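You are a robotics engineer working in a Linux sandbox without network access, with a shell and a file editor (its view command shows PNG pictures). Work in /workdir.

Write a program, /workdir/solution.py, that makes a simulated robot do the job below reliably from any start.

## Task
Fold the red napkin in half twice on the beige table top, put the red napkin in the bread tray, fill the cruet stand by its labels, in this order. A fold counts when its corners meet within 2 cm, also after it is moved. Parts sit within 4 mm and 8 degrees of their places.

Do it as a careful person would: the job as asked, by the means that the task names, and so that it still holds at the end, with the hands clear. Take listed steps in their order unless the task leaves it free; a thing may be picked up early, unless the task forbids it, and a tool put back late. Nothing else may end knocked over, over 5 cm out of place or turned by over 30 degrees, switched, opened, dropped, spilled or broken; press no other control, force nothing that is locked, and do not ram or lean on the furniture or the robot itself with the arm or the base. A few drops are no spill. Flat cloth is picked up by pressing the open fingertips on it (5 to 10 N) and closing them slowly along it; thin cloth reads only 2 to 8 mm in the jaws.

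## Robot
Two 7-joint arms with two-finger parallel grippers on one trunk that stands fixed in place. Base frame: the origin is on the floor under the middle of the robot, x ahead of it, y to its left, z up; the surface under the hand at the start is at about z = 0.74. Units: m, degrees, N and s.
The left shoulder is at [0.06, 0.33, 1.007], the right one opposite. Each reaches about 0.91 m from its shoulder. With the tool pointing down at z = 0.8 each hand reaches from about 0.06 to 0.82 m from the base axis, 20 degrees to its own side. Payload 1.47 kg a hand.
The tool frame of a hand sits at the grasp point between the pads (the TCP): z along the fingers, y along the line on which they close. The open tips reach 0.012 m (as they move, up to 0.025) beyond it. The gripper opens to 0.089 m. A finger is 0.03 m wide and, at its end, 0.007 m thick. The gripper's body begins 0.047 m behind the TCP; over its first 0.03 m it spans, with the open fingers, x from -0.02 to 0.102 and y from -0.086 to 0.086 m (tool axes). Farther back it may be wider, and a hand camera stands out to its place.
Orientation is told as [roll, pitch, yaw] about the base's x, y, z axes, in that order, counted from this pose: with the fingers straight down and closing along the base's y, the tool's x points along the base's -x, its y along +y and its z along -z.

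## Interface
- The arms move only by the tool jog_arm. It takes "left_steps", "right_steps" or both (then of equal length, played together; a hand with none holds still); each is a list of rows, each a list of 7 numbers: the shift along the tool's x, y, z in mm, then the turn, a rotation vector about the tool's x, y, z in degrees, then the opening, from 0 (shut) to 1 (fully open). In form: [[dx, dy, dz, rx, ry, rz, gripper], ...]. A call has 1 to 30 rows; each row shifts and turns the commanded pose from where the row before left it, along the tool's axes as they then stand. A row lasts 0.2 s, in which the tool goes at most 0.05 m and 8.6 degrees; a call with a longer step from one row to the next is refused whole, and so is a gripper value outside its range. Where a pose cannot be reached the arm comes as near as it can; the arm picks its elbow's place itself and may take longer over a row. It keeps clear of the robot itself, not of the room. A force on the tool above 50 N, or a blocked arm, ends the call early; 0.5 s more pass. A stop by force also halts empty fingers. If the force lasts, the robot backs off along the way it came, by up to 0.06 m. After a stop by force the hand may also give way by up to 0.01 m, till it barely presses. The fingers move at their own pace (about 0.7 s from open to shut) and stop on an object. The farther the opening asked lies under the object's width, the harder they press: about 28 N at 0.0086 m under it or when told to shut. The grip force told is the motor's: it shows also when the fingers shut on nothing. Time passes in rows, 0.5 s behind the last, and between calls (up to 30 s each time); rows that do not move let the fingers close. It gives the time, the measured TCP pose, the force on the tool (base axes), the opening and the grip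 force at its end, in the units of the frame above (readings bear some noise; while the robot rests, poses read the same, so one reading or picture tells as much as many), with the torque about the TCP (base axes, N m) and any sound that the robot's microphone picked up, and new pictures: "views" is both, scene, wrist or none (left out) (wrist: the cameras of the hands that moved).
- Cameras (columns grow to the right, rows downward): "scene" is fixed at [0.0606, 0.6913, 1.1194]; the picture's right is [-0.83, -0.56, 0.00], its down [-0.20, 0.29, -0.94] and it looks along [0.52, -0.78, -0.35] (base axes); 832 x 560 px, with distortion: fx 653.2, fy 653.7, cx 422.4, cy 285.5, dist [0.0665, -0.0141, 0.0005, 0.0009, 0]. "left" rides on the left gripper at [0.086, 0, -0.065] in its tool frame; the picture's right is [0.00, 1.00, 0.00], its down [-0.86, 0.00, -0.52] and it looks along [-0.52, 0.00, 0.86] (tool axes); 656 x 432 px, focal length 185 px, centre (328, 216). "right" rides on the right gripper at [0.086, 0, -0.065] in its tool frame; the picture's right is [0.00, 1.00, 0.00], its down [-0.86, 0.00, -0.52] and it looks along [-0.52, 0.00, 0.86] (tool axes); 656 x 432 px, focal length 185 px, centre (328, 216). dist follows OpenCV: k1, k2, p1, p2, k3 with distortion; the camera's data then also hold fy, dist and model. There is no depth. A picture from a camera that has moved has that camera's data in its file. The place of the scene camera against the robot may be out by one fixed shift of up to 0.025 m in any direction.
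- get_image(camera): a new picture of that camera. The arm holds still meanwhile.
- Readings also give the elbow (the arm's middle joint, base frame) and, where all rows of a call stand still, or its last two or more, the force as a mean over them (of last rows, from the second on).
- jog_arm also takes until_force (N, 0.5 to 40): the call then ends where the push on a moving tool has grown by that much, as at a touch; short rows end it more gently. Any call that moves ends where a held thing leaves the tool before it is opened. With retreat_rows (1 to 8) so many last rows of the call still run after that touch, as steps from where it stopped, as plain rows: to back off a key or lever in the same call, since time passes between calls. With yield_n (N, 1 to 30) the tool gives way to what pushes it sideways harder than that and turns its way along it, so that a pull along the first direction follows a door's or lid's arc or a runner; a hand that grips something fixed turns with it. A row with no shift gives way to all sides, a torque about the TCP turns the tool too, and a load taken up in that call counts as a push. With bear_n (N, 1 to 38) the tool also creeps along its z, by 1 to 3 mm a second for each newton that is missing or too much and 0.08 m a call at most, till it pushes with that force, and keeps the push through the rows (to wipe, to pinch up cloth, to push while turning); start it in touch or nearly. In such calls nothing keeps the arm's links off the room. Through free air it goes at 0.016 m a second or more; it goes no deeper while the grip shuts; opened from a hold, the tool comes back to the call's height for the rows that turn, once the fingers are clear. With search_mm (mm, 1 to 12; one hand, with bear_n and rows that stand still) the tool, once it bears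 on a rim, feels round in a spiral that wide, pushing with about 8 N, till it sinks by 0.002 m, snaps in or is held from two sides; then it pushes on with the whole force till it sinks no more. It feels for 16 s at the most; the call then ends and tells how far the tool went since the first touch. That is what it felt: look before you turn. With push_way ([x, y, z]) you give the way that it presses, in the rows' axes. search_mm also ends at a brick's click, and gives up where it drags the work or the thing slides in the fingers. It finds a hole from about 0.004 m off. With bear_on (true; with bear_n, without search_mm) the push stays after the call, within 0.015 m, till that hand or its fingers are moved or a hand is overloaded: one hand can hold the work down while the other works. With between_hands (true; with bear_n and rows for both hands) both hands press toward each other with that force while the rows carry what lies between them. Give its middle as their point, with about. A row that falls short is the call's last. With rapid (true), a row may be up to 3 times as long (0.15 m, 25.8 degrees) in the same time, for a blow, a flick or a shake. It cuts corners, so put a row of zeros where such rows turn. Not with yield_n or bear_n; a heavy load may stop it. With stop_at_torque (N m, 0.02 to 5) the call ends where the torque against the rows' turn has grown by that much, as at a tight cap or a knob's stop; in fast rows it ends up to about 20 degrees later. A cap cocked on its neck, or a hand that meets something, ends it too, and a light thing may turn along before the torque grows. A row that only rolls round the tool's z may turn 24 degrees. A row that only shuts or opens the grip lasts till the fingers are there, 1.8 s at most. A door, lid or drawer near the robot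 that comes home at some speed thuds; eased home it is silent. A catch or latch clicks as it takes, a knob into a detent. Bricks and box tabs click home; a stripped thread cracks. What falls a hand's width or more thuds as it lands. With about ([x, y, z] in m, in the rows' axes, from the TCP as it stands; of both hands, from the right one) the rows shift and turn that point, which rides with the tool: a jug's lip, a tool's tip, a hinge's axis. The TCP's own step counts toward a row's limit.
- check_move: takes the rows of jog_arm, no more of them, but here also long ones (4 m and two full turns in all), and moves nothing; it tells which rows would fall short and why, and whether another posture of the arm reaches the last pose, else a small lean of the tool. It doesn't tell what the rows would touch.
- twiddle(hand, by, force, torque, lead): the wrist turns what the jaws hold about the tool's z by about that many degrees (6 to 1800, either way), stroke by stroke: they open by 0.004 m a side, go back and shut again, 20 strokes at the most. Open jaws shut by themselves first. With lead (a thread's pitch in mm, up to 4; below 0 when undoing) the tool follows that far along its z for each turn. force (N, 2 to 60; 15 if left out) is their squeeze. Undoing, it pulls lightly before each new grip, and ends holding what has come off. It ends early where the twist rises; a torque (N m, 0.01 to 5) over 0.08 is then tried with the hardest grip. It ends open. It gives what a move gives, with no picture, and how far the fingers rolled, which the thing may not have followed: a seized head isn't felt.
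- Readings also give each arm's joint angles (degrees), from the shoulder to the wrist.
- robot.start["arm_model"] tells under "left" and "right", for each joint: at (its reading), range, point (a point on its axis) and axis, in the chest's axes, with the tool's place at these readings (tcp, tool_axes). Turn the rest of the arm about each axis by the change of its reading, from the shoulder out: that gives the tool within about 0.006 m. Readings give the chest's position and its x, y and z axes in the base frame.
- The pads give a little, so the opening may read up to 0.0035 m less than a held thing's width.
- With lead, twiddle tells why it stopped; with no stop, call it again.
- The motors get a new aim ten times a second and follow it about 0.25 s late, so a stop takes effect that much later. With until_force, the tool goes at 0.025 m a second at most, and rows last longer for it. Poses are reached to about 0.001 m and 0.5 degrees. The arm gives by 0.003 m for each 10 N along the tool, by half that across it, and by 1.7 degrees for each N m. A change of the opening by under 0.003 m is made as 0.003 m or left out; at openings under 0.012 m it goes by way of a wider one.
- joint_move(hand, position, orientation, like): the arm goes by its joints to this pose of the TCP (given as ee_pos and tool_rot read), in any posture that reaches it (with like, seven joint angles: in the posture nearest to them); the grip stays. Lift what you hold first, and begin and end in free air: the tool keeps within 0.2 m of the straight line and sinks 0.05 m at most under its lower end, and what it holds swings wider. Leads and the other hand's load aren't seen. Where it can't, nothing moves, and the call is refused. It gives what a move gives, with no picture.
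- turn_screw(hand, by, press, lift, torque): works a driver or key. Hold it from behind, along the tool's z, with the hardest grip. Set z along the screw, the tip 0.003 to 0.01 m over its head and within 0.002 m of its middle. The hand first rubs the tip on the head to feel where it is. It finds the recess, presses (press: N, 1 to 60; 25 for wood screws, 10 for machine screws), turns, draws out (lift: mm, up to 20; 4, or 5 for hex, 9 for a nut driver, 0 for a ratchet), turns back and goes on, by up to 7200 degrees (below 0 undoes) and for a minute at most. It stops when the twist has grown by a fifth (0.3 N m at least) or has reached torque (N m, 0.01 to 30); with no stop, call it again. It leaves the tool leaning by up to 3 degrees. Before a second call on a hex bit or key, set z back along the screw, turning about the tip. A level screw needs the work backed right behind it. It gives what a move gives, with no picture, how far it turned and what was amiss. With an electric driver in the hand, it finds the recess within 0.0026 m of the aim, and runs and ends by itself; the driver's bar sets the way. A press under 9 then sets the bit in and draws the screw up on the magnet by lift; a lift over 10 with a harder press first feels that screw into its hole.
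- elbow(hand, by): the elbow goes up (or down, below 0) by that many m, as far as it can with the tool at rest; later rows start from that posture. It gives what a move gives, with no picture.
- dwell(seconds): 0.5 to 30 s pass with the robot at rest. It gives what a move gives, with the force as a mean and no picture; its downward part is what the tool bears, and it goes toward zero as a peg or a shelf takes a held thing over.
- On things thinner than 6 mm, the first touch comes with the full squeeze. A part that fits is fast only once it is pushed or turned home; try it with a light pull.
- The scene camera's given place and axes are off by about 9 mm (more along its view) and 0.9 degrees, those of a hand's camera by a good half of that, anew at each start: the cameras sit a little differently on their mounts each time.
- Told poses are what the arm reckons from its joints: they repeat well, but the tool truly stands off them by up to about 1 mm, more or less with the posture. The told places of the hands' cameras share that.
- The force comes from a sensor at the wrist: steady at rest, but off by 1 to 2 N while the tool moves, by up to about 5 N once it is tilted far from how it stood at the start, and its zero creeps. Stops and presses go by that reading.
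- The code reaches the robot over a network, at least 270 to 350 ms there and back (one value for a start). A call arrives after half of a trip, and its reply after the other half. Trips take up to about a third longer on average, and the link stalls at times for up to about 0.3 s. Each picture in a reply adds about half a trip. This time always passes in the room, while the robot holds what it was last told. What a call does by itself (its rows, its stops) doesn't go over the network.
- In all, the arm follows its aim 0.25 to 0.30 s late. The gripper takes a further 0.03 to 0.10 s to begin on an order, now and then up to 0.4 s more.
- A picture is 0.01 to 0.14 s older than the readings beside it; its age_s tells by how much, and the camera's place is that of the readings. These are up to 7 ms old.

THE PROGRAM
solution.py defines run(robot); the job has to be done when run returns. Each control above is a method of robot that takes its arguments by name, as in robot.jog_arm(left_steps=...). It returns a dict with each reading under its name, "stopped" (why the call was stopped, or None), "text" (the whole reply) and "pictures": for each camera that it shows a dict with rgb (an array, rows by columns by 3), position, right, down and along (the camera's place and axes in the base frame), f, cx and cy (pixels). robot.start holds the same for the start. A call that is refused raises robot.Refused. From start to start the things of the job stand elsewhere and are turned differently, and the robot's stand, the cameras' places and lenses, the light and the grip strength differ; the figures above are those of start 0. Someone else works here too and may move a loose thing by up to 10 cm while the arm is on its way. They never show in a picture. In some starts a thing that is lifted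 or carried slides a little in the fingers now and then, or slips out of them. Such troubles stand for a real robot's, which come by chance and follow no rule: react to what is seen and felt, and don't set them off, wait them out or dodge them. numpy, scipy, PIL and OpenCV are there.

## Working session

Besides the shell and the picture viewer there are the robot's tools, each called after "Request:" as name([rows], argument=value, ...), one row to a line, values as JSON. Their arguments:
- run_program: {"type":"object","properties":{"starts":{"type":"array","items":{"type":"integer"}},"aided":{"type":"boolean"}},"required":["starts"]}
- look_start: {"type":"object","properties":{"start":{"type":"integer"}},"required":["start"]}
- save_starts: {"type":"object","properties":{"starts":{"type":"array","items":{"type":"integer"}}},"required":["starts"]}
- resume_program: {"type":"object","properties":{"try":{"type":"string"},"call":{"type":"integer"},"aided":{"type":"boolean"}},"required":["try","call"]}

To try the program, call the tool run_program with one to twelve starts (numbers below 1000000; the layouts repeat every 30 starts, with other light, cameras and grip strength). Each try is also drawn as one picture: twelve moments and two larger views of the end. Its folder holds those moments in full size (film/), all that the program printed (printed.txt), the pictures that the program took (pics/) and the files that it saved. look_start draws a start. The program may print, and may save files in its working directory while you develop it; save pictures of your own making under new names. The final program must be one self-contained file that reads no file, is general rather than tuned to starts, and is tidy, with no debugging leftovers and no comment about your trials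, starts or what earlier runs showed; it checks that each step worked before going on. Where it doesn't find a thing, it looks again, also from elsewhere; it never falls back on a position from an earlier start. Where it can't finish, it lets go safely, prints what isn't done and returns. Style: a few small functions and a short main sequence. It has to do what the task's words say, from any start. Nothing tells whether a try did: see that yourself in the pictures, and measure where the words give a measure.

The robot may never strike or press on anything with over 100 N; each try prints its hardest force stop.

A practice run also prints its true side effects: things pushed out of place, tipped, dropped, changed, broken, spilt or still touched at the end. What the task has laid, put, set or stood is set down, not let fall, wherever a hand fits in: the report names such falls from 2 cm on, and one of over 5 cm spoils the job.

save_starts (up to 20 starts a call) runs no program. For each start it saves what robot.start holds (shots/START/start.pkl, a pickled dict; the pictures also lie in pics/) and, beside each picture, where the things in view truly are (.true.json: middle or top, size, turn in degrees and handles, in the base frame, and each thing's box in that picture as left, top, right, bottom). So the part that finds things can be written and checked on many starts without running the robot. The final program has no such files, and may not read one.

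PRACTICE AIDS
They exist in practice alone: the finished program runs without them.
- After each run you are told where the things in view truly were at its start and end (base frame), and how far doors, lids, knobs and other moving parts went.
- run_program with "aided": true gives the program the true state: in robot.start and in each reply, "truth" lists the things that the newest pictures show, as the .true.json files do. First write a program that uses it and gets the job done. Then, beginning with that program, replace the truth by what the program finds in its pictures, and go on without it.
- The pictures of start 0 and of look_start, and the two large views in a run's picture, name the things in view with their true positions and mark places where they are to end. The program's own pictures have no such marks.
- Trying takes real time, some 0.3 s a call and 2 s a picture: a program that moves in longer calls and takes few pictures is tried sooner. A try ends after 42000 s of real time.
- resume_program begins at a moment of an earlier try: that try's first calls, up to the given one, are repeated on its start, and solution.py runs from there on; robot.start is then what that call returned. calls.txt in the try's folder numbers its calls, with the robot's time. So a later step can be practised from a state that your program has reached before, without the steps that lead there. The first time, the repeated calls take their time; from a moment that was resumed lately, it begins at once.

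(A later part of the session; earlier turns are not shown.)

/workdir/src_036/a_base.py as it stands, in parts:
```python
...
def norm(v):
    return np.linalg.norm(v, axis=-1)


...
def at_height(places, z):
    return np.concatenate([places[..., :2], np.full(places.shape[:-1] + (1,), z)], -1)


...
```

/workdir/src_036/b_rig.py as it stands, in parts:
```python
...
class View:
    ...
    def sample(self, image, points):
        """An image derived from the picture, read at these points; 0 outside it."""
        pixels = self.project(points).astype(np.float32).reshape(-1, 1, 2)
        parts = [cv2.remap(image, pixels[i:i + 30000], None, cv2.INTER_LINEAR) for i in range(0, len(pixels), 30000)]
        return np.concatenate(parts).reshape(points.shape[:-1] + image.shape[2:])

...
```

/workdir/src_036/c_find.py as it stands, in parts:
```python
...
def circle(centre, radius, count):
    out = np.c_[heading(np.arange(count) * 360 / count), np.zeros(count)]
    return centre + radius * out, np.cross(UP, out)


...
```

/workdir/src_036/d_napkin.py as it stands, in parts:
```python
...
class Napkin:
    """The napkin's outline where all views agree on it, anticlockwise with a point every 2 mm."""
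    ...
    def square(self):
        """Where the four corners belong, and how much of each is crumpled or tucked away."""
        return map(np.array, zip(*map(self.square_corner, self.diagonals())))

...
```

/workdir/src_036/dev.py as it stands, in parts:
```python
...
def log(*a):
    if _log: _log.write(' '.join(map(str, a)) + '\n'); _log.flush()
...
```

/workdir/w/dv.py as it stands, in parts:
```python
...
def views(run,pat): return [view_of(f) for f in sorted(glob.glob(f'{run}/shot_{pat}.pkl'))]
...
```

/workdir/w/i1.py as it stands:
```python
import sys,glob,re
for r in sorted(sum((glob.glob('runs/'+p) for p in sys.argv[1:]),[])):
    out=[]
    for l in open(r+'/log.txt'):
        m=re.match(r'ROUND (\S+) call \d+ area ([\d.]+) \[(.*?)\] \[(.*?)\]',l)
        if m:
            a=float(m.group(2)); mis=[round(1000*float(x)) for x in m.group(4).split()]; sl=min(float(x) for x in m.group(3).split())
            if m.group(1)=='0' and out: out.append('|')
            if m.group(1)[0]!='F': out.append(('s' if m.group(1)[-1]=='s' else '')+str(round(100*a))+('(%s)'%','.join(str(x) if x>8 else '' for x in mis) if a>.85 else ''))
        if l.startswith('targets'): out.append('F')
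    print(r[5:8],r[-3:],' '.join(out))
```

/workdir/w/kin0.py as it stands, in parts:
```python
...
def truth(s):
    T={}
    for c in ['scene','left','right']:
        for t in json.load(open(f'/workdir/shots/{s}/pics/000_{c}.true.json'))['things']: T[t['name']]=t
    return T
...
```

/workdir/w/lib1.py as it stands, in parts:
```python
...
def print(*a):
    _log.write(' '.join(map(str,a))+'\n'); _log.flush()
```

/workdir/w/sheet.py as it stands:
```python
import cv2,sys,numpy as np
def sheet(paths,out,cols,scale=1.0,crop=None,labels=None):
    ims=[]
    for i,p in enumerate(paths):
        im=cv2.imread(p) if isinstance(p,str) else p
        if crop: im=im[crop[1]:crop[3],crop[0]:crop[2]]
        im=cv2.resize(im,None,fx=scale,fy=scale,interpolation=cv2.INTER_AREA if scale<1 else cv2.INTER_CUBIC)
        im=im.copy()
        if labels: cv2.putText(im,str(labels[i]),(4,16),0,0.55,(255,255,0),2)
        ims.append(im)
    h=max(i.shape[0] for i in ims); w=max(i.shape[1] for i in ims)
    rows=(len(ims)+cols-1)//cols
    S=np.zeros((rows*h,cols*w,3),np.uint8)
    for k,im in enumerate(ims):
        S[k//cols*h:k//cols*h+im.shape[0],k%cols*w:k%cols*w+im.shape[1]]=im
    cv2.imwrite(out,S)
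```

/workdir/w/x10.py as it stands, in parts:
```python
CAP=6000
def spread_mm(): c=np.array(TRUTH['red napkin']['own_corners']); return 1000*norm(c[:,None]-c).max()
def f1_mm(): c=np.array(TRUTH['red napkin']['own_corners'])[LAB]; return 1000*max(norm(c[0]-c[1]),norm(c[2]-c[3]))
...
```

```bash
cd /workdir; python3 w/i1.py '036_*' | cut -c1-400; cat > w/k4.py <<'E'
import sys,glob,re,numpy as np
def cs(l): return np.array(eval(l[l.index('[['):l.index(']]')+2]))
for d in sorted(glob.glob(f'runs/{sys.argv[1]}_*')):
    for l in open(d+'/log.txt'):
        if l.startswith('ST hem'): h=cs(l)
        if l.startswith('F1 d'): print(d[-3:],'F1 seen/true',*l.split()[2:],'far',(h[0]-h[1])[:2]*[-1,1],'near',(h[3]-h[2])[:2])
        if l.startswith('F2 start'): v=eval(l[9:].replace('np.True_','1').replace('np.False_','0')); print('     ',{k:v[k] for k in v if k!='flap'})
        if 'abort' in l: print(d[-3:],l.strip())
        if l.startswith('ST ') and l.split()[1] not in ('hem','slid','sgrip','over','laid','slaid'):
            c=cs(l); t=l.split()[1]
            if 'hang' in t or 'shaken' in t: print('        %-8s%3s z'%(t,l.split()[2]),(c[:,2]-c[:,2].min()).astype(int),'side',(c[:,1]-c[:,1].max()).astype(int),'splay',(c[:,0]-c[:,0].min()).astype(int))
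            else: print('        %-8s%3s o'%(t,l.split()[2]),(c[:,0]-c[:,0].max()).astype(int),'side',(c[:,1]-c[:,1].max()).astype(int),'z',(c[:,2]-740).astype(int),'seen',g)
        if l.startswith('GAP'): g=l.split()[1]
E
python3 w/k4.py 036 | cut -c1-130
```

```text
036 780 18 40 62 77 86(,,26,) 89(,,25,) 90(,,25,) 98(,9,16,) 99(,18,,) F 100(,20,,) 99(,,,) F 99(12,20,,) 98(15,,,) 95(,12,,) 94(,13,,) 101(20,22,,9) 98(19,9,,) 91(15,,,) 88(,9,,) 96(9,23,,) 100(13,14,,) 101(12,,,) F 103(15,,,) 101(,,,) F 103(,,,) F 102(,,,) F 52 41 46 41 44 53 44 44 51 28 79 75 90(,9,,) 87(,,,11) 87(,,,12) 88(,12,,) 88(,,,) 95(,,16,) F 101(,13,17,) 100(,,28,) 99(,,,28) 100(,,,26)
036 781 21 45 39 71 80 83 98(9,,,) 100(9,,,) F 50 F 30 28 36 48 46 81 88(,,,) 97(,,,) 98(,,,) F 48 F 24 53 47 48 32 32 21 26 24 22 34 71 64 73 97(,,,21) F 98(,,,21) 97(,,,19) 91(,,,19) 87(,,,15) 85 94(21,,,11)
036 782 23 35 74 100(,,,) F 102(,,,) F 101(,,,) 103(,,,) F 53 F 28 42 34 66 72 79 101(14,,,) F 103(,,,) F 104(,,,) F 51 F 31 23 41 42 31 56 95(9,,,) 94(,,,) 100(,,,) 92(,,,) 99(,,,14) F 94(,,,14) 92(13,,,) 95(12,,,) 91(10,,,) 92(12,,,) 90(,,,) 100(23,,,) 101(,,,) F 47 F
036 783 18 56 96(,,,) F 50 F 26 25 22 25 63 56 32 34 42 33 54 76 85(21,10,,) 86(,11,,) 86(,,,) 80 81 79 100(,,22,) F 101(,,22,9) 80 25 26 71 94(17,,,) 97(,,,) F 97(,,,) 96(,,,) 94(,,,) 82 84 87(,,13,) 86(,,,) 92(,18,,18) 101(,20,,) F 96(,19,,) 91(,17,,) 94(9,17,,) 98(,14,,) 99(,17,,) 90(,,,) 102(15,,,) F 102(11,,9,) 101(,,,) F 52 F 23 24 72
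036 784 19 41 73 94(,,,) 96(,,,11) 98(,,,) 95(,,,) 92(,,11,) 94(,,,) 90(11,,,10) 96(,,,) F 103(,13,,) 103(,,,) F 100(,18,,) 101(,,,) F 100(,17,,) 62 43 45 84 96(,,10,) 96(,,11,) 98(11,,,) 99(,,,) F 52 F 32 74 90(,,,) 93(,,10,) 102(9,,,) F 52 F 24 23 26 62 76 84 98(,,,) F 34 34 61 98(,,11,) 101(,,,) F 27 38
036 785 28 52 54 88(,,,21) 98(,,26,) F 51 F 38 35 91(,14,21,) 99(12,,17,) 95(16,,19,) 101(14,,11,13) 101(9,,9,) 92(,,,) 96(,,11,) 99(,,,) 94(,,,) F 50 F 26 38 25 27 36 65 83 91(,,21,15) F
036 786 22 57 97(,12,,10) 105(,,,13) 105(,,,) F 51 44 56 58 35 81 100(,,23,) F 45 54 85(10,,10,21) 86(,,20,) 88(,,,) 90(,9,,14) 93(,,,13) 81 77 91(,14,,) 92(,,,12) 81 90(9,,,) 83 102(14,,16,) 102(,,16,) F 98(,,15,14) 99(,,14,) 94(,,13,) 95(,,14,) 100(,,,) F 104(,,,13) 105(,,,13) 102(,14,,) 102(,,,) F 31 83 94(,,,) 100(,15,,14) 101(,,,9) 99(,,11,) 102(,,,) 94(,,,) F 89(,,,11) 88(,,,) 80 102(,20,,) 
036 791 21 47 103(,,,) F 95(,,,) 101(,,,) 100(,,,) F 53 F 27 31 33 38 83 101(,,,) F
036 793 20 41 51 48 54 56 39 44 92(,,15,) 96(,,9,14) 96(,,,17) 97(,,,19) 92(,15,,) 93(,,,) 103(,,,) 102(,,,) F 52 F 32 20 60 96(16,,16,) 97(,11,10,) 103(,,21,) 105(,,,) 96(,,,) 103(,,,) F 52 F 39 53 86(16,,24,) 94(,11,,12) 96(,,,14) 101(10,,,13) 100(,,,13) 93(12,15,,) 103(9,14,,) 103(,12,,) 103(,10,,) 105(,,12,) 98(,,,12) F 98(,,,14) 98(,,14,14) 99(,,,15)
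036 798 19 55 98(,29,,) F 102(13,,,) 102(11,,,) 101(19,,,) 102(20,,,) 104(21,,,) 103(21,,,) 95(,,9,) 95(,,,) 104(9,,,) F 52 F 26 27 24 30 59 91(23,12,20,9) 99(33,11,20,) 100(26,,,) 102(27,,,) 102(29,,,) F 102(32,,,) 102(28,,,) 102(29,,,) 102(28,,,) 102(29,,,) 102(29,,,) 91(18,,,) 95(,,,) 103(29,,,) F 29 40 43 54 89(24,,10,) 92(26,,,) 92(,,,)
036 802 21 53 55 52 92(17,15,,) 100(23,,,17) 102(23,,,) F 99(23,,,) 100(,,,) F 100(,,,) F 96(,,,12) 95(,,,) F 24 56 104(,,,) F 53 F 27 78 79 92(,9,9,) 94(,22,,9) 92(,24,10,) 94(,22,9,18) 91(,26,10,19) 97(24,,21,13) 97(9,,20,) 98(16,,23,14) 95(23,,21,) 102(,,,19) F 98(,,,22) 99(,,,) F 53 F 55 60 73 95(,,,) 96(,,,) F 52 F
036 807 17 40 100(,9,,) F 51 F 27 26 23 70 75 78 97(,,29,) 100(9,,31,9) 100(,,28,) 101(,,34,) 99(,,30,) F 101(,,33,) 102(,,32,) 101(9,,33,) 102(,,33,) 101(,9,,32) 101(,9,10,28) 94(,29,,) 94(,23,,) 90(,24,,) 94(,11,,) 99(,21,,) 102(,10,,) F 96(,18,,) 97(,14,,) 91(,15,,) 95(,12,,) 92(,15,,) 88(,,,) 90(,,14,) 91(,,14,) 91(,,,9) 93(,,,) 85 102(,14,,) 103(,14,,) F 99(,13,,9) 100(,13,,) 95(,13,,) 100(,,
780 F1 abort
780 F1 abort
780 F1 abort
780 F1 abort
780 F1 abort
780 F1 seen/true 8 33 far [ 6. -6.] near [28. 11.]
780 F1 abort
780 F1 abort
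780 F1 abort
781 F1 seen/true 5 13 far [-5. -1.] near [ 9. -9.]
      {'inset': 0.023, 'iron': 0, 'two': False, 'shake': False, 'hang': 0}
        f2       36 o [-12   0 -36 -18] side [-29  -4  -6   0] z [1 1 2 4] seen 11
        shang    40 z [ 5  0 21 25] side [-20   0  -7  -6] splay [ 2  0 18 30]
        settled  33 o [ -7   0 -23 -21] side [-18   0 -10 -15] z [ 2  4 19 25] seen 23
        seen     31 o [  0  -1 -26 -27] side [-20   0  -7 -12] z [ 8  8 19 19] seen 31
        seen     27 o [  0  -1 -16 -19] side [-20   0  -6  -6] z [ 7  5 18 19] seen 20
        seen     27 o [  0   0 -15 -19] side [-21   0  -6  -5] z [ 6  6 18 18] seen 19
        seen     27 o [ -1   0 -14 -19] side [-20   0  -5  -4] z [ 6  5 18 17] seen 19
        seen     27 o [ -1   0 -14 -19] side [-20   0  -5  -3] z [ 6  5 18 17] seen 18
781 F1 seen/true 19 16 far [-1. -2.] near [  9. -14.]
      {'inset': 0.023, 'iron': None, 'two': False, 'shake': True, 'hang': 0}
        f2       28 o [-26   0 -16 -17] side [  0 -10 -22 -19] z [1 1 4 5] seen 30
        shang    61 z [17  0  1 32] side [  0 -13 -36  -9] splay [ 3  5  0 46]
        sshaken  93 z [13  0  2 32] side [  0  -8 -36  -8] splay [ 0 27 22 91]
        settled  76 o [-49   0 -12 -41] side [  0 -39 -66 -26] z [2 3 3 2] seen 65
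781 F1 abort
782 F1 abort
782 F1 abort
782 F1 seen/true 9 5 far [ 4. -4.] near [-1. -5.]
      {'inset': 0, 'iron': None, 'two': False, 'shake': True, 'hang': 0}
        f2       33 o [-12   0 -30 -16] side [ -4 -13   0  -5] z [1 4 1 6] seen 37
        shang    24 z [ 0  1 17 18] side [-16 -16   0 -10] splay [ 0  2  2 10]
        sshaken  23 z [ 0  1 13 16] side [-18 -14   0 -11] splay [ 0  5  7 14]
        settled  17 o [ -2   0 -10  -8] side [-12 -13   0 -14] z [1 2 1 6] seen 15
        seen     17 o [  0  -1 -13 -14] side [ -9 -11   0 -16] z [5 7 5 9] seen 36
        seen     18 o [  0  -1 -10  -3] side [-13 -15   0 -14] z [5 6 5 7] seen 25
        seen     22 o [ -8  -9 -16   0] side [-14 -15   0 -14] z [5 6 5 6] seen 33
        seen     23 o [ -9 -11 -17   0] side [-15 -17   0 -15] z [5 6 5 5] seen 27
        seen     25 o [-11 -13 -18   0] side [-18 -20   0 -17] z [5 6 5 5] seen 26
782 F1 abort
782 F1 abort
782 F1 seen/true 23 5 far [1. 2.] near [ 4. -1.]
      {'inset': 0, 'iron': 0.011, 'two': 0, 'shake': True, 'hang': 1}
        f2       35 o [-32   0 -34 -18] side [ -7 -22 -15   0] z [1 1 2 1] seen 28
        shang    34 z [20  0 28 28] side [ -4 -17 -11   0] splay [ 3  0 12 10]
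        sshaken  59 z [17  0 27 31] side [ 0 -9 -2  0] splay [ 0  0 15 50]
        settled  29 o [-25   0 -26 -21] side [ -4 -13 -11   0] z [ 1  1 14 15] seen 25
        thang    27 z [10  0 22 17] side [-7 -1 -6  0] splay [ 0  0 14 21]
        seen     25 o [-16   0 -19 -12] side [  0  -1 -10  -5] z [ 5  5 18 16] seen 11
782 F1 abort
782 F1 seen/true 12 21 far [ -7. -19.] near [  2. -13.]
      {'inset': 0, 'iron': None, 'two': False, 'shake': False, 'hang': 1}
        f2       46 o [-39   0 -32 -27] side [  0 -18 -26 -45] z [15  6  3 12] seen 44
        shang    35 z [ 9  0 28 26] side [-18   0  -7 -19] splay [ 0 12 11 24]
        settled  37 o [-36   0 -19 -16] side [  0  -4  -9 -21] z [11  1  2  7] seen 4
        thang    54 z [ 1  0 27 28] side [-30   0  -1 -11] splay [ 0 34 36 43]
        seen     29 o [ -6   0 -24 -21] side [ -7   0  -3 -16] z [ 5  6  8 16] seen 320
783 F1 seen/true 14 27 far [-15.   2.] near [4. 0.]
      {'inset': 0.023, 'iron': None, 'two': 1, 'shake': True, 'hang': 1}
        f2      146 o [ -36    0 -134  -29] side [  0 -16 -73   0] z [ 1  6 10  1] seen 49
        shang   159 z [ 44   0 156  46] side [  0 -30 -59  -8] splay [ 0 24 14  9]
        sshaken 162 z [ 49   0 161  50] side [  0 -43 -60  -7] splay [ 0 19 16  9]
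        settled 151 o [ -45    0 -148  -45] side [ -4 -36 -69   0] z [ 1  7 16  1] seen 60
783 F1 abort
783 F1 abort
783 F1 abort
783 F1 abort
783 F1 seen/true 14 20 far [ -3. -14.] near [ 2. -6.]
      {'inset': 0.023, 'iron': 0, 'two': False, 'shake': False, 'hang': 1}
        f2       37 o [-33  -4 -12   0] side [-14  -3  -6   0] z [0 2 3 5] seen 17
        shang    81 z [28  0  0 37] side [-34 -32 -40   0] splay [ 6  1  0 60]
        settled  60 o [-42   0  -2 -31] side [-33 -45 -53   0] z [8 2 2 8] seen 59
784 F1 abort
784 F1 abort
784 F1 abort
784 F1 seen/true 15 18 far [-0. -3.] near [  1. -14.]
      {'inset': 0, 'iron': 0.011, 'two': False, 'shake': False, 'hang': 1}
        f2       16 o [-11  -6  -2   0] side [  0  -4 -14  -7] z [ 1  1  2 10] seen 14
        shang    53 z [ 0  8 13 18] side [-27 -15  -5   0] splay [ 0  9 16 41]
        settled  29 o [  0 -12   0  -2] side [-30 -23   0  -3] z [ 4  1  3 11] seen 4
        thang    84 z [ 1  0 11 38] side [  0 -39 -29  -8] splay [ 0 63 78 65]
        seen    128 o [ -54  -13    0 -100] side [  0 -88 -92 -13] z [ 9  1 21 28] seen 89
784 F1 seen/true 13 11 far [-4. -1.] near [ 4. -7.]
      {'inset': 0, 'iron': None, 'two': False, 'shake': True, 'hang': 1}
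        f2       36 o [-31   0 -21 -25] side [  0 -17  -5  -6] z [1 1 2 6] seen 36
        shang    40 z [18  0  9 15] side [-22 -17  -8   0] splay [ 0 15 33 34]
        sshaken  46 z [15  0  6 15] side [-25 -13  -9   0] splay [ 0 15 38 38]
        settled  44 o [-33   0  -1  -4] side [-31  -8  -4   0] z [ 0  1 10 10] seen 12
        thang    50 z [18  0  6 12] side [-20  -1  -7   0] splay [ 0 23 44 46]
        seen     17 o [-13   0   0  -3] side [-7  0 -4  0] z [ 5  5 15 15] seen 25
        seen     16 o [-15  -1   0  -3] side [-7 -1 -3  0] z [ 5  5 10 10] seen 3
784 F1 abort
784 F1 abort
785 F1 seen/true 8 8 far [ 2. -4.] near [-6.  6.]
      {'inset': 0.023, 'iron': 0, 'two': False, 'shake': True, 'hang': 1}
        f2       30 o [-29  -7   0  -5] side [ -1  -2 -10   0] z [1 1 1 2] seen 13
        shang    23 z [11  4  0  3] side [-12   0 -11  -5] splay [ 4  0 18 22]
        sshaken  26 z [9 3 0 2] side [-14   0 -13  -6] splay [ 6  0 21 26]
        settled  17 o [-17  -4   0   0] side [-11   0 -10  -7] z [1 1 1 2] seen 11
        thang    26 z [8 0 0 7] side [-16   0  -8   0] splay [ 6  0 21 25]
        seen     18 o [-18  -2   0  -1] side [-6  0 -9 -5] z [5 5 5 6] seen 5
785 F1 seen/true 4 12 far [-6. -2.] near [ 5. -6.]
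      {'inset': 0.023, 'iron': None, 'two': 1, 'shake': True, 'hang': 2}
        f2       32 o [-30   0 -15 -11] side [  0 -13 -10  -8] z [1 1 2 6] seen 33
        shang    38 z [31  0 14 17] side [ 0 -1 -6 -2] splay [ 0 20 26 35]
        sshaken  37 z [32  0 15 17] side [ 0 -1 -8 -2] splay [ 0 18 24 34]
        settled  35 o [-34   0 -10 -11] side [  0  -7 -12 -11] z [1 1 6 8] seen 10
        thang    40 z [ 0  0 32 33] side [ 0 -5 -7 -3] splay [ 0 11 17 22]
        tshaken  58 z [ 0  0 32 32] side [-22 -17 -13   0] splay [ 0 12 28 43]
        seen     39 o [  0  -8 -38 -37] side [-4 -1 -1  0] z [ 5  9 11 13] seen 38
785 F1 abort
786 F1 seen/true 27 39 far [-5. -2.] near [  2. -39.]
786 F1 abort
786 F1 abort
786 F1 abort
786 F1 abort
786 F1 abort
786 F1 seen/true 9 9 far [ 2. -8.] near [-4.  1.]
      {'inset': 0, 'iron': None, 'two': 1, 'shake': True, 'hang': 2}
        f2       21 o [-12   0 -19 -11] side [ 0 -4 -7 -1] z [ 1  2  9 11] seen 37
        shang    16 z [ 2  0 16  9] side [-7 -2 -3  0] splay [0 1 3 9]
        sshaken  18 z [ 0  1 14  9] side [-14  -5  -3   0] splay [ 1  0  3 10]
        settled  12 o [-7  0 -9 -5] side [-12  -9  -6   0] z [1 1 3 6] seen 11
        thang    56 z [ 0  8 38 36] side [  0 -12  -6  -5] splay [ 0 30 33 43]
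        tshaken  94 z [ 0  3  8 34] side [  0 -11 -85  -7] splay [ 0  1 40 58]
        seen    109 o [-29   0 -10 -55] side [   0  -28 -102   -3] z [ 6 32 12  7] seen 99
791 F1 abort
791 F1 seen/true 10 9 far [ 7. -2.] near [-8. -4.]
      {'inset': 0.023, 'iron': None, 'two': False, 'shake': True, 'hang': 0}
        f2       38 o [ -9   0 -38 -13] side [ 0 -8 -3 -4] z [1 5 3 2] seen 43
        shang    26 z [ 0  2  9 17] side [ -9  -6   0 -11] splay [ 0  5  6 20]
        sshaken  27 z [ 0  2  5 15] side [ -7  -6   0 -10] splay [ 0 11 15 22]
        settled  16 o [-2  0  0 -7] side [ -4  -6   0 -13] z [ 1  1  2 10] seen 12
        seen     16 o [  0  -2  -5 -16] side [-5 -7  0 -4] z [ 5  6  7 10] seen 18
        seen     13 o [  0  -3  -5 -12] side [-5 -7  0 -2] z [5 6 6 9] seen 12
791 F1 abort
793 F1 seen/true 8 12 far [ 3. -5.] near [-11.  -3.]
      {'inset': 0.023, 'iron': 0, 'two': False, 'shake': False, 'hang': 1}
        f2       34 o [  0  -5   0 -33] side [  0 -11 -11  -4] z [2 3 1 1] seen 4
        shang    26 z [ 2  3  0 10] side [  0  -2  -9 -13] splay [22 18  9  0]
        settled  20 o [  0  -1  -1 -19] side [ 0  0 -4  0] z [5 2 1 0] seen 4
        thang    24 z [16  4  0 12] side [  0 -11  -3   0] splay [21 19 14  0]
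        seen     23 o [ -7  -2   0 -15] side [-11 -17  -4   0] z [11 10  8  5] seen 11
793 F1 seen/true 4 6 far [-1. -5.] near [0. 1.]
      {'inset': 0.023, 'iron': None, 'two': False, 'shake': True, 'hang': 1}
        f2       32 o [ -2  -5   0 -19] side [-23 -13 -25   0] z [6 1 5 1] seen 39
        shang    32 z [ 3  1  0 13] side [-19  -6 -25   0] splay [15 11 14  0]
        sshaken  29 z [ 3  1  0 13] side [-19  -4 -23   0] splay [13 13 12  0]
        settled  33 o [  0  -1   0 -19] side [-26  -9 -25   0] z [6 1 4 1] seen 26
        thang    26 z [ 6  0  0 11] side [-22  -9 -23   0] splay [4 8 3 0]
        seen     41 o [ -2   0   0 -18] side [-38 -20 -28   0] z [11  6  8  5] seen 33
        seen     34 o [ -1   0   0 -18] side [-24 -17 -28   0] z [12  6  8  6] seen 26
793 F1 abort
798 F1 abort
798 F1 seen/true 11 13 far [-10.  -4.] near [ 8. 10.]
      {'inset': 0, 'iron': None, 'two': 1, 'shake': True, 'hang': 0}
        f2       45 o [-40   0 -34 -15] side [  0  -6 -34 -24] z [3 1 2 4] seen 28
        shang    43 z [27  0 19 11] side [-10   0 -38 -18] splay [ 0 17 20 30]
        sshaken  42 z [26  0 15  8] side [-11   0 -39 -18] splay [ 0 19 20 31]
        settled  39 o [-28   0  -8  -6] side [-20   0 -38 -20] z [1 1 4 7] seen 23
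        seen     41 o [-17   0 -10  -9] side [ -5   0 -40 -19] z [ 5  5  7 10] seen 22
        seen     40 o [-17   0  -7 -10] side [ -5   0 -40 -11] z [5 5 7 9] seen 13
798 F1 abort
798 F1 abort
802 F1 abort
802 F1 abort
802 F1 abort
802 F1 abort
802 F1 seen/true 13 11 far [ 9. -7.] near [-7. -2.]
      {'inset': 0, 'iron': None, 'two': False, 'shake': False, 'hang': 1}
        f2       25 o [ -8   0 -23  -6] side [  0 -14  -3  -6] z [ 2  1  2 18] seen 44
        shang    32 z [ 0  4 17 13] side [ -2 -12   0 -12] splay [ 0  3  1 27]
        settled  22 o [ -2   0 -16  -6] side [ -1 -14   0 -20] z [2 2 2 5] seen 33
        thang    25 z [0 2 9 9] side [ -5 -18   0 -23] splay [ 0  2  0 11]
        seen     27 o [-1  0 -4 -3] side [  0 -23  -3 -27] z [7 6 9 8] seen 26
        seen     24 o [-2  0 -2 -2] side [  0 -24  -4 -22] z [5 6 5 9] seen 17
        seen     23 o [-2  0 -1 -3] side [  0 -23  -3 -16] z [ 5  6  5 10] seen 14
802 F1 abort
802 F1 seen/true 18 15 far [-13.   7.] near [ 7. -9.]
      {'inset': 0, 'iron': 0.011, 'two': False, 'shake': True, 'hang': 1}
802 F2 abort
802 F1 seen/true 10 3 far [-3.  0.] near [-1.  0.]
      {'inset': 0, 'iron': None, 'two': 0, 'shake': True, 'hang': 2}
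        f2       28 o [-15 -26   0 -10] side [ -9  -3 -15   0] z [8 3 1 1] seen 25
        shang    46 z [32 13 11  0] side [  0  -4 -11 -14] splay [30 26  9  0]
        sshaken  44 z [32 12 12  0] side [  0  -5  -8 -13] splay [27 23  9  0]
        settled  20 o [-13   0 -14 -20] side [  0  -4 -15  -4] z [8 4 1 1] seen 11
        thang    27 z [18  0 10 13] side [-10 -13 -15   0] splay [25 20  4  0]
        tshaken  30 z [19  0 14 16] side [-13 -16 -16   0] splay [27 20  4  0]
        seen     23 o [-15   0 -16 -17] side [-11 -15 -21   0] z [13 11  5  5] seen 22
        seen     23 o [-14   0 -16 -17] side [-11 -14 -21   0] z [12 11  5  5] seen 22
        seen     21 o [ -8   0 -15 -16] side [-10 -13 -20   0] z [14 10  5  5] seen 21
807 F1 seen/true 7 7 far [6. 0.] near [-1. -5.]
      {'inset': 0.023, 'iron': None, 'two': 1, 'shake': True, 'hang': 0}
        f2       98 o [-36   0 -62 -42] side [ -4 -76   0  -5] z [1 1 1 2] seen 81
        shang    91 z [26  0 47 35] side [ -4 -77   0  -8] splay [11  0 11  9]
        sshaken  92 z [28  0 49 35] side [ -4 -78   0  -8] splay [11  0 10  9]
        settled  92 o [-26   0 -44 -29] side [ -5 -80   0  -8] z [1 1 1 4] seen 6
807 F1 abort
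807 F1 abort
807 F1 abort
807 F1 abort
```

```bash
cd /workdir; cat > w/k5.py <<'E'
exec(open('w/dv.py').read())
ims=[];lab=[]
def patch(v,c,half=.06,z=.743):
    g=np.linspace(half,-half,200); P=np.stack(np.meshgrid(g,g,indexing='ij'),-1)+c[:2]
    return np.clip(v.sample(v.rgb,at_height(P,z))[...,::-1]*1.2,0,255).astype(np.uint8)
for s,rounds in eval(sys.argv[2]):
    d=f'runs/{sys.argv[1]}_start{s}'; idx=None
    for t in rounds:
        V=views(d,f'*_look{t}')[:2]; c=np.array(V[1].truth['red napkin']['own_corners']); n=Napkin(V,c.mean(0)[:2])
        if idx is None:
            sq,m=n.square(); idx=norm(c[:,:2]-sq[m.argmax()]).argmin()
        v=min(V,key=lambda v:norm(v.position[:2]-c[idx,:2])); im=patch(v,c[idx]); cv2.circle(im,(100,100),2,(255,255,0),-1); ims.append(im); lab.append(f'{s} r{t} z{1000*c[idx,2]-740:.0f}')
sheet(ims,'w/a.jpg',8,1,labels=lab)
E
for s in 807 798 781; do grep "^ROUND" runs/036_start$s/log.txt | awk '{printf "%s:%s ",$2,$6}'; echo; done | cut -c1-500; python3 w/k5.py 036 '[(807,range(10,26)),(798,range(20,36))]'
```

```text
0:0.171 1:0.396 2:1.001 3:0.514 4:0.274 5:0.257 6:0.23 7:0.703 8:0.749 9:0.779 10:0.968 11:1.001 12:1.001 13:1.008 14:0.992 15:1.015 16:1.021 17:1.013 18:1.021 19:1.01 20:1.01 21:0.942 22:0.944 23:0.902 24:0.936 25:0.994 26:1.016 27:0.962 28:0.971 29:0.913 30:0.946 31:0.923 32:0.885 33:0.905 34:0.909 35:0.912 36:0.932 37:0.85 38:1.02 39:1.029 40:0.994 41:0.998 42:0.948 43:1.0 44:0.995 45:0.945 46:1.032 47:0.986 48:0.3 49:0.377 50:0.253 51:0.248 52:0.297 53:0.733 54:0.999 55:0.992 56:1.013 57:1.0
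0:0.192 1:0.552 2:0.978 3:1.017 4:1.024 5:1.01 6:1.021 7:1.04 8:1.032 9:0.952 10:0.949 11:1.041 12:0.517 13:0.264 14:0.268 15:0.238 16:0.298 17:0.589 18:0.906 19:0.988 20:1.0 21:1.019 22:1.016 23:1.016 24:1.022 25:1.02 26:1.016 27:1.023 28:1.016 29:0.914 30:0.953 31:1.03 32:0.287 33:0.396 34:0.427 35:0.536 36:0.894 37:0.919 38:0.919 
0:0.208 1:0.449 2:0.387 3:0.71 4:0.797 5:0.827 6:0.984 7:0.998 8:0.505 9:0.304 10:0.285 11:0.364 12:0.481 13:0.456 14:0.807 15:0.884 16:0.973 17:0.984 18:0.48 19:0.236 20:0.528 21:0.472 22:0.484 23:0.318 24:0.315 25:0.21 26:0.256 27:0.241 28:0.22 29:0.345 30:0.708 31:0.644 32:0.731 33:0.974 34:0.979 35:0.97 36:0.913 37:0.873 38:0.848 39:0.939 
```

View /workdir/w/a.jpg

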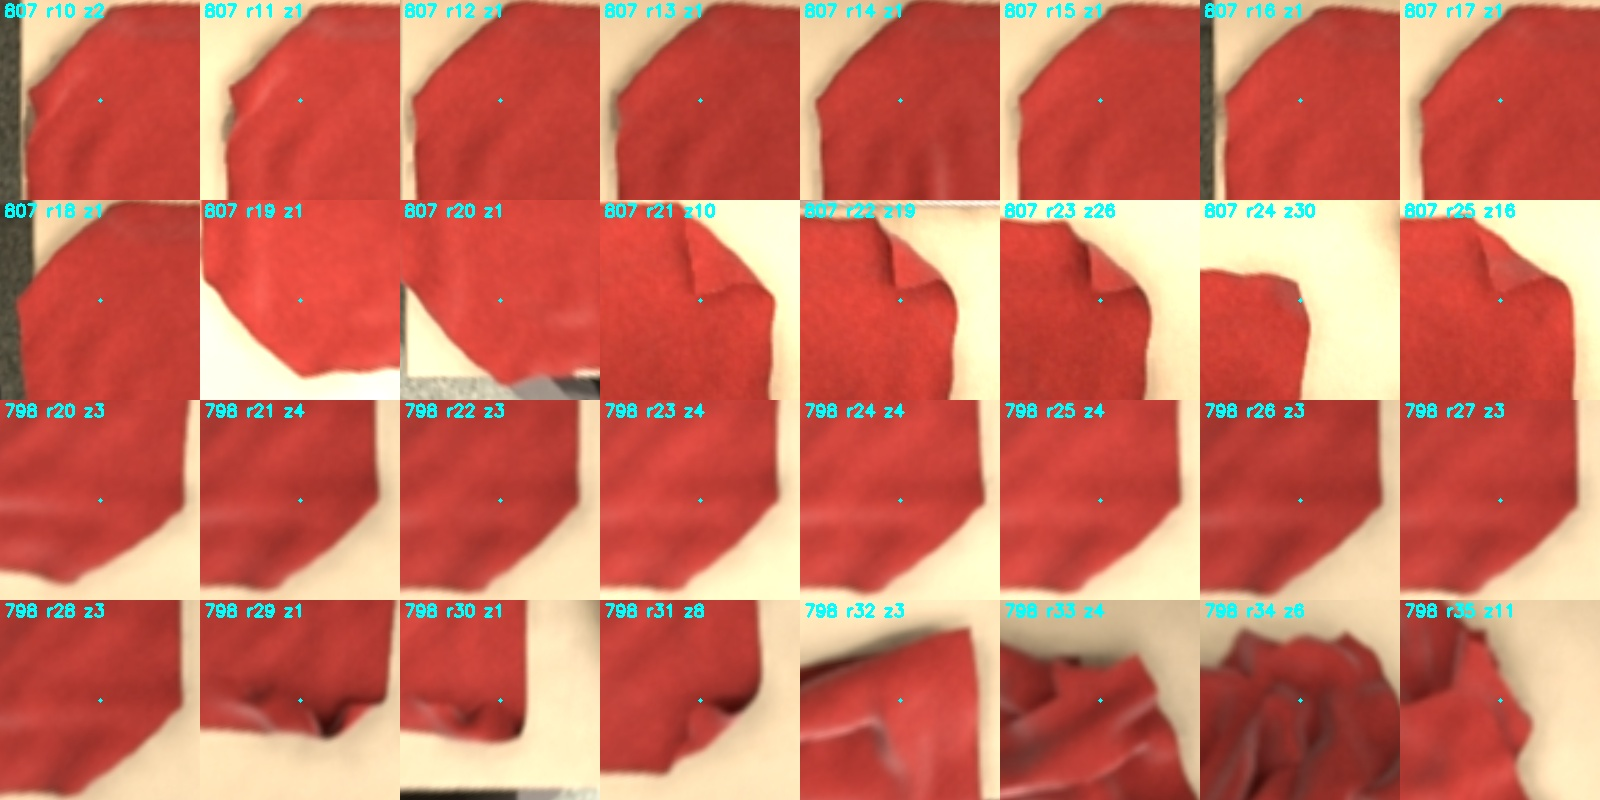

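```bash
cd /workdir; cat w/mid.py; for d in runs/036_*; do grep -h "^targets\|F1 abort\|^F1 d" $d/log.txt | awk '/^targets/{t=$7" "$8" "$9" "$10" "$11" "$12; n++} /abort/{print n?t:"nopinch"; n=0} /^F1 d/{n=0}' | tr '\n' ';' | sed 's/missing//g; s/  */ /g'; echo; done
```

```text
LANDING = [(0.19, 0.14, 2), (0.14, 0.125, 2), (0.085, 0.085, 3), (0.015, 0.02, 5), (0, 0.006, 2)]; SECOND_FOLD_AT = (-0.245, 0.155)
def hem_gaps(view, middle, hem_way):
    """By how much the upper hem of the doubled napkin falls short of the lower one, at its near and its far end."""
    napkin, along = Napkin([view], middle), heading(wrap(bearing(hem_way) + 90, 0, 180))
    return vec([top_edge(view, napkin.corner(hem_way + 0.5 * end), -end, -hem_way) for end in (-along, along)])


def lopsided(view, middle, along, hem_way):
    """By how much the near half of a napkin held at its middle outreaches the far half, along the hem and across it."""
    offsets = grid(np.arange(-0.18, 0.18, 0.001), np.arange(0, 0.13, 0.001))
    points = at_height(middle + offsets @ [along, hem_way], TABLE_Z + 0.003)
    red = view.sample(cv2.erode(redness(view), np.ones((2, 2))), points) > 0.25
    near, far = offsets[np.where(red[:, None], offsets @ [[-0.5, 0.5], [1, 1]], -1).argmax(0)]
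    return vec(-near[0] - far[0], near[1] - far[1])


def middle_line(napkin, hem_way):
    """Both ends of the line that halves the doubled napkin, square to its hem; the end at the hem comes last."""
    along, middle = heading(wrap(bearing(hem_way) + 90, 0, 180)), napkin.outline.mean(0)
    near, far = (napkin.crossings(middle + end * along, hem_way)[1] for end in (-0.11, 0.11))
    along = unit(far - near)
    hem_way = left_of(along) * np.sign(left_of(along) @ hem_way)
    hem = (napkin.outline - near)[(napkin.outline - near) @ hem_way > -0.04] @ along
    return napkin.crossings(near + ((hem.min() + hem.max()) / 2 + 0.001) * along, hem_way)


def lay_back(rig, poses, along):
    """Set down a napkin that was pinched up along its middle, and stroke it flat both ways."""
    rig.move({hand: dict(z=pose[2] + 0.004) for hand, pose in poses.items()})
    let_go(rig, poses, along, 0.075)
    if touch_down(rig, poses, 0.004):
        let_go(rig, poses, -along, 0.075)


def pinch_middle(rig, scene, hem_way, slack):
    """Pinch up both layers of the doubled napkin along their middle; returns the holds and their line.

    Returns None if the corners of the first fold do not meet, or if no pinch halves both layers evenly.
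    """
    hem_hand = HANDS[int(hem_way[1] < 0)]
    leans, aim = ((-13, 8), vec(-0.002, 0.002)) if hem_hand == "left" else ((-3, 13), vec(0.0025, -0.0025))
    for _ in range(3):
        napkin = look_at_napkin(rig, scene.spread)
        if not 0.43 < napkin.area < 0.58:
            return None
        ends = middle_line(napkin, hem_way)
        hem_way = unit(ends[1] - ends[0])
        poses, line, holds = edge_holds(rig, ends, 0, bearing(hem_way) % 180, 0.019, leans)
        rig.move({hand: [dict(to=pose, by=(0, 0, 0.08)), dict(by=(0, 0, -0.04))] for hand, pose in poses.items()})
        rig.robot.tag = 'hover'
        view, along = rig.look(hem_hand), heading(line - 90)
        log('HEMGAPS', hem_gaps(view, ends.mean(0), hem_way)); nap('hover')
        if hem_gaps(view, ends.mean(0), hem_way).max() > 0.018 * slack:
            return None
        ends[1] += np.clip(overhang(view, ends[1], hem_way), -0.008, 0.008) * hem_way
        poses, line, holds = edge_holds(rig, ends + np.outer(aim, along), 0, line, 0.019, leans)
        log('MID', hem_hand, ends.round(4).tolist(), {h: p.round(4).tolist() for h, p in poses.items()})
        if pinch(rig, poses, STILL, 10, (hem_hand, 0.0021 / slack, 0.005)):
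            rig.move({hand: dict(by=(0, 0, 0.025)) for hand in holds})
            middle = np.mean([pose[:2] for pose in poses.values()], 0)
            rig.robot.tag = 'mid'
            longer, wider = lopsided(rig.look(hem_hand), middle, along, hem_way) - (0.004, 0.002)
            log('LOPSIDED', round(1000 * longer), round(1000 * wider)); peek(rig, 'mid'); nap('mid')
            if np.hypot(longer, wider) < 0.017 * slack:
                return holds, line
            lay_back(rig, poses, along)
            aim -= 0.175 * vec(longer + wider, longer)
    return None


def second_mid(rig, scene, holds, line):
    """Lift the doubled napkin, held along its middle, so that its halves hang together, and lay them down.

    Returns the place of the fold and the way that the open end faces.
    """
    along, end = heading(line - 90), scene.table + SECOND_FOLD_AT
    hoist(rig, holds, (line, line), end + 0.21 * along, PINCH_Z + 0.17)
    carry(rig, holds, [(end + ahead * along, PINCH_Z + height, line, rows) for ahead, height, rows in LANDING])
    peek(rig, 'layA', 'left')
    let_go(rig, holds, opening=0.03)
    return end, along


0.291 [0.001 0.001] 0.0109 ;0.288 [-0.006 -0.003] 0.0134 ;0.305 [ 0.005 -0.003] 0.0082;0.312 [0.004 0.003] 0.0085 ;0.313 [0.004 0.002] 0.0086 ;0.304 [ 0.001 -0.018] 0.008;0.28 [-0.003 -0.003] 0.026 ;0.301 [-0.026 -0.004] 0.0159 ;
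0.312 [-0.045 -0.01 ] 0.0231;
0.323 [-0.003 -0.007] 0.0096 ;0.323 [-0.006 -0.009] 0.0097 ;0.325 [-0. 0.002] 0.0092 ;0.327 [0.001 0.004] 0.009 ;0.31 [-0.048 -0.012] 0.0098 ;
0.324 [-0.032 0.006] 0.0199 ;0.308 [-0.011 0. ] 0.0124;0.319 [-0.004 -0.018] 0.0132 ;0.307 [ 0.006 -0.011] 0.0142;
0.295 [0.004 0.008] 0.0216 ;0.328 [ 0.008 -0.032] 0.0248;0.285 [0.008 0.013] 0.0225 ;0.314 [-0.013 -0.006] 0.0117 ;0.306 [-0.004 0.001] 0.0082 ;
0.311 [ 0.005 -0.009] 0.0098;
0.306 [-0.024 -0.019] 0.0166 ;0.322 [-0.018 0. ] 0.011;0.315 [-0.018 -0.003] 0.0098 ;0.331 [ 0.005 -0.013] 0.0123;0.309 [-0.07 -0.056] 0.0085 ;
0.319 [ 0.001 -0.025] 0.0095;0.307 [0.016 0.003] 0.0097 ;
0.323 [-0.021 -0. ] 0.0115;
0.322 [-0.005 -0.008] 0.0093 ;0.308 [-0.002 -0.045] 0.0305 ;0.336 [-0.005 -0.048] 0.023 ;
0.292 [-0.001 0.005] 0.0156 ;0.327 [-0.008 -0.004] 0.0109 ;0.327 [-0.061 -0.017] 0.0057 ;0.321 [-0.006 -0.013] 0.0094 ;0.325 [-0.029 -0.02 ] 0.0175;
0.32 [-0.044 -0.001] 0.0308 ;0.342 [ 0.002 -0.064] 0.0205;0.323 [-0.011 -0.015] 0.0121 ;0.313 [-0.026 -0.014] 0.0137 ;
```

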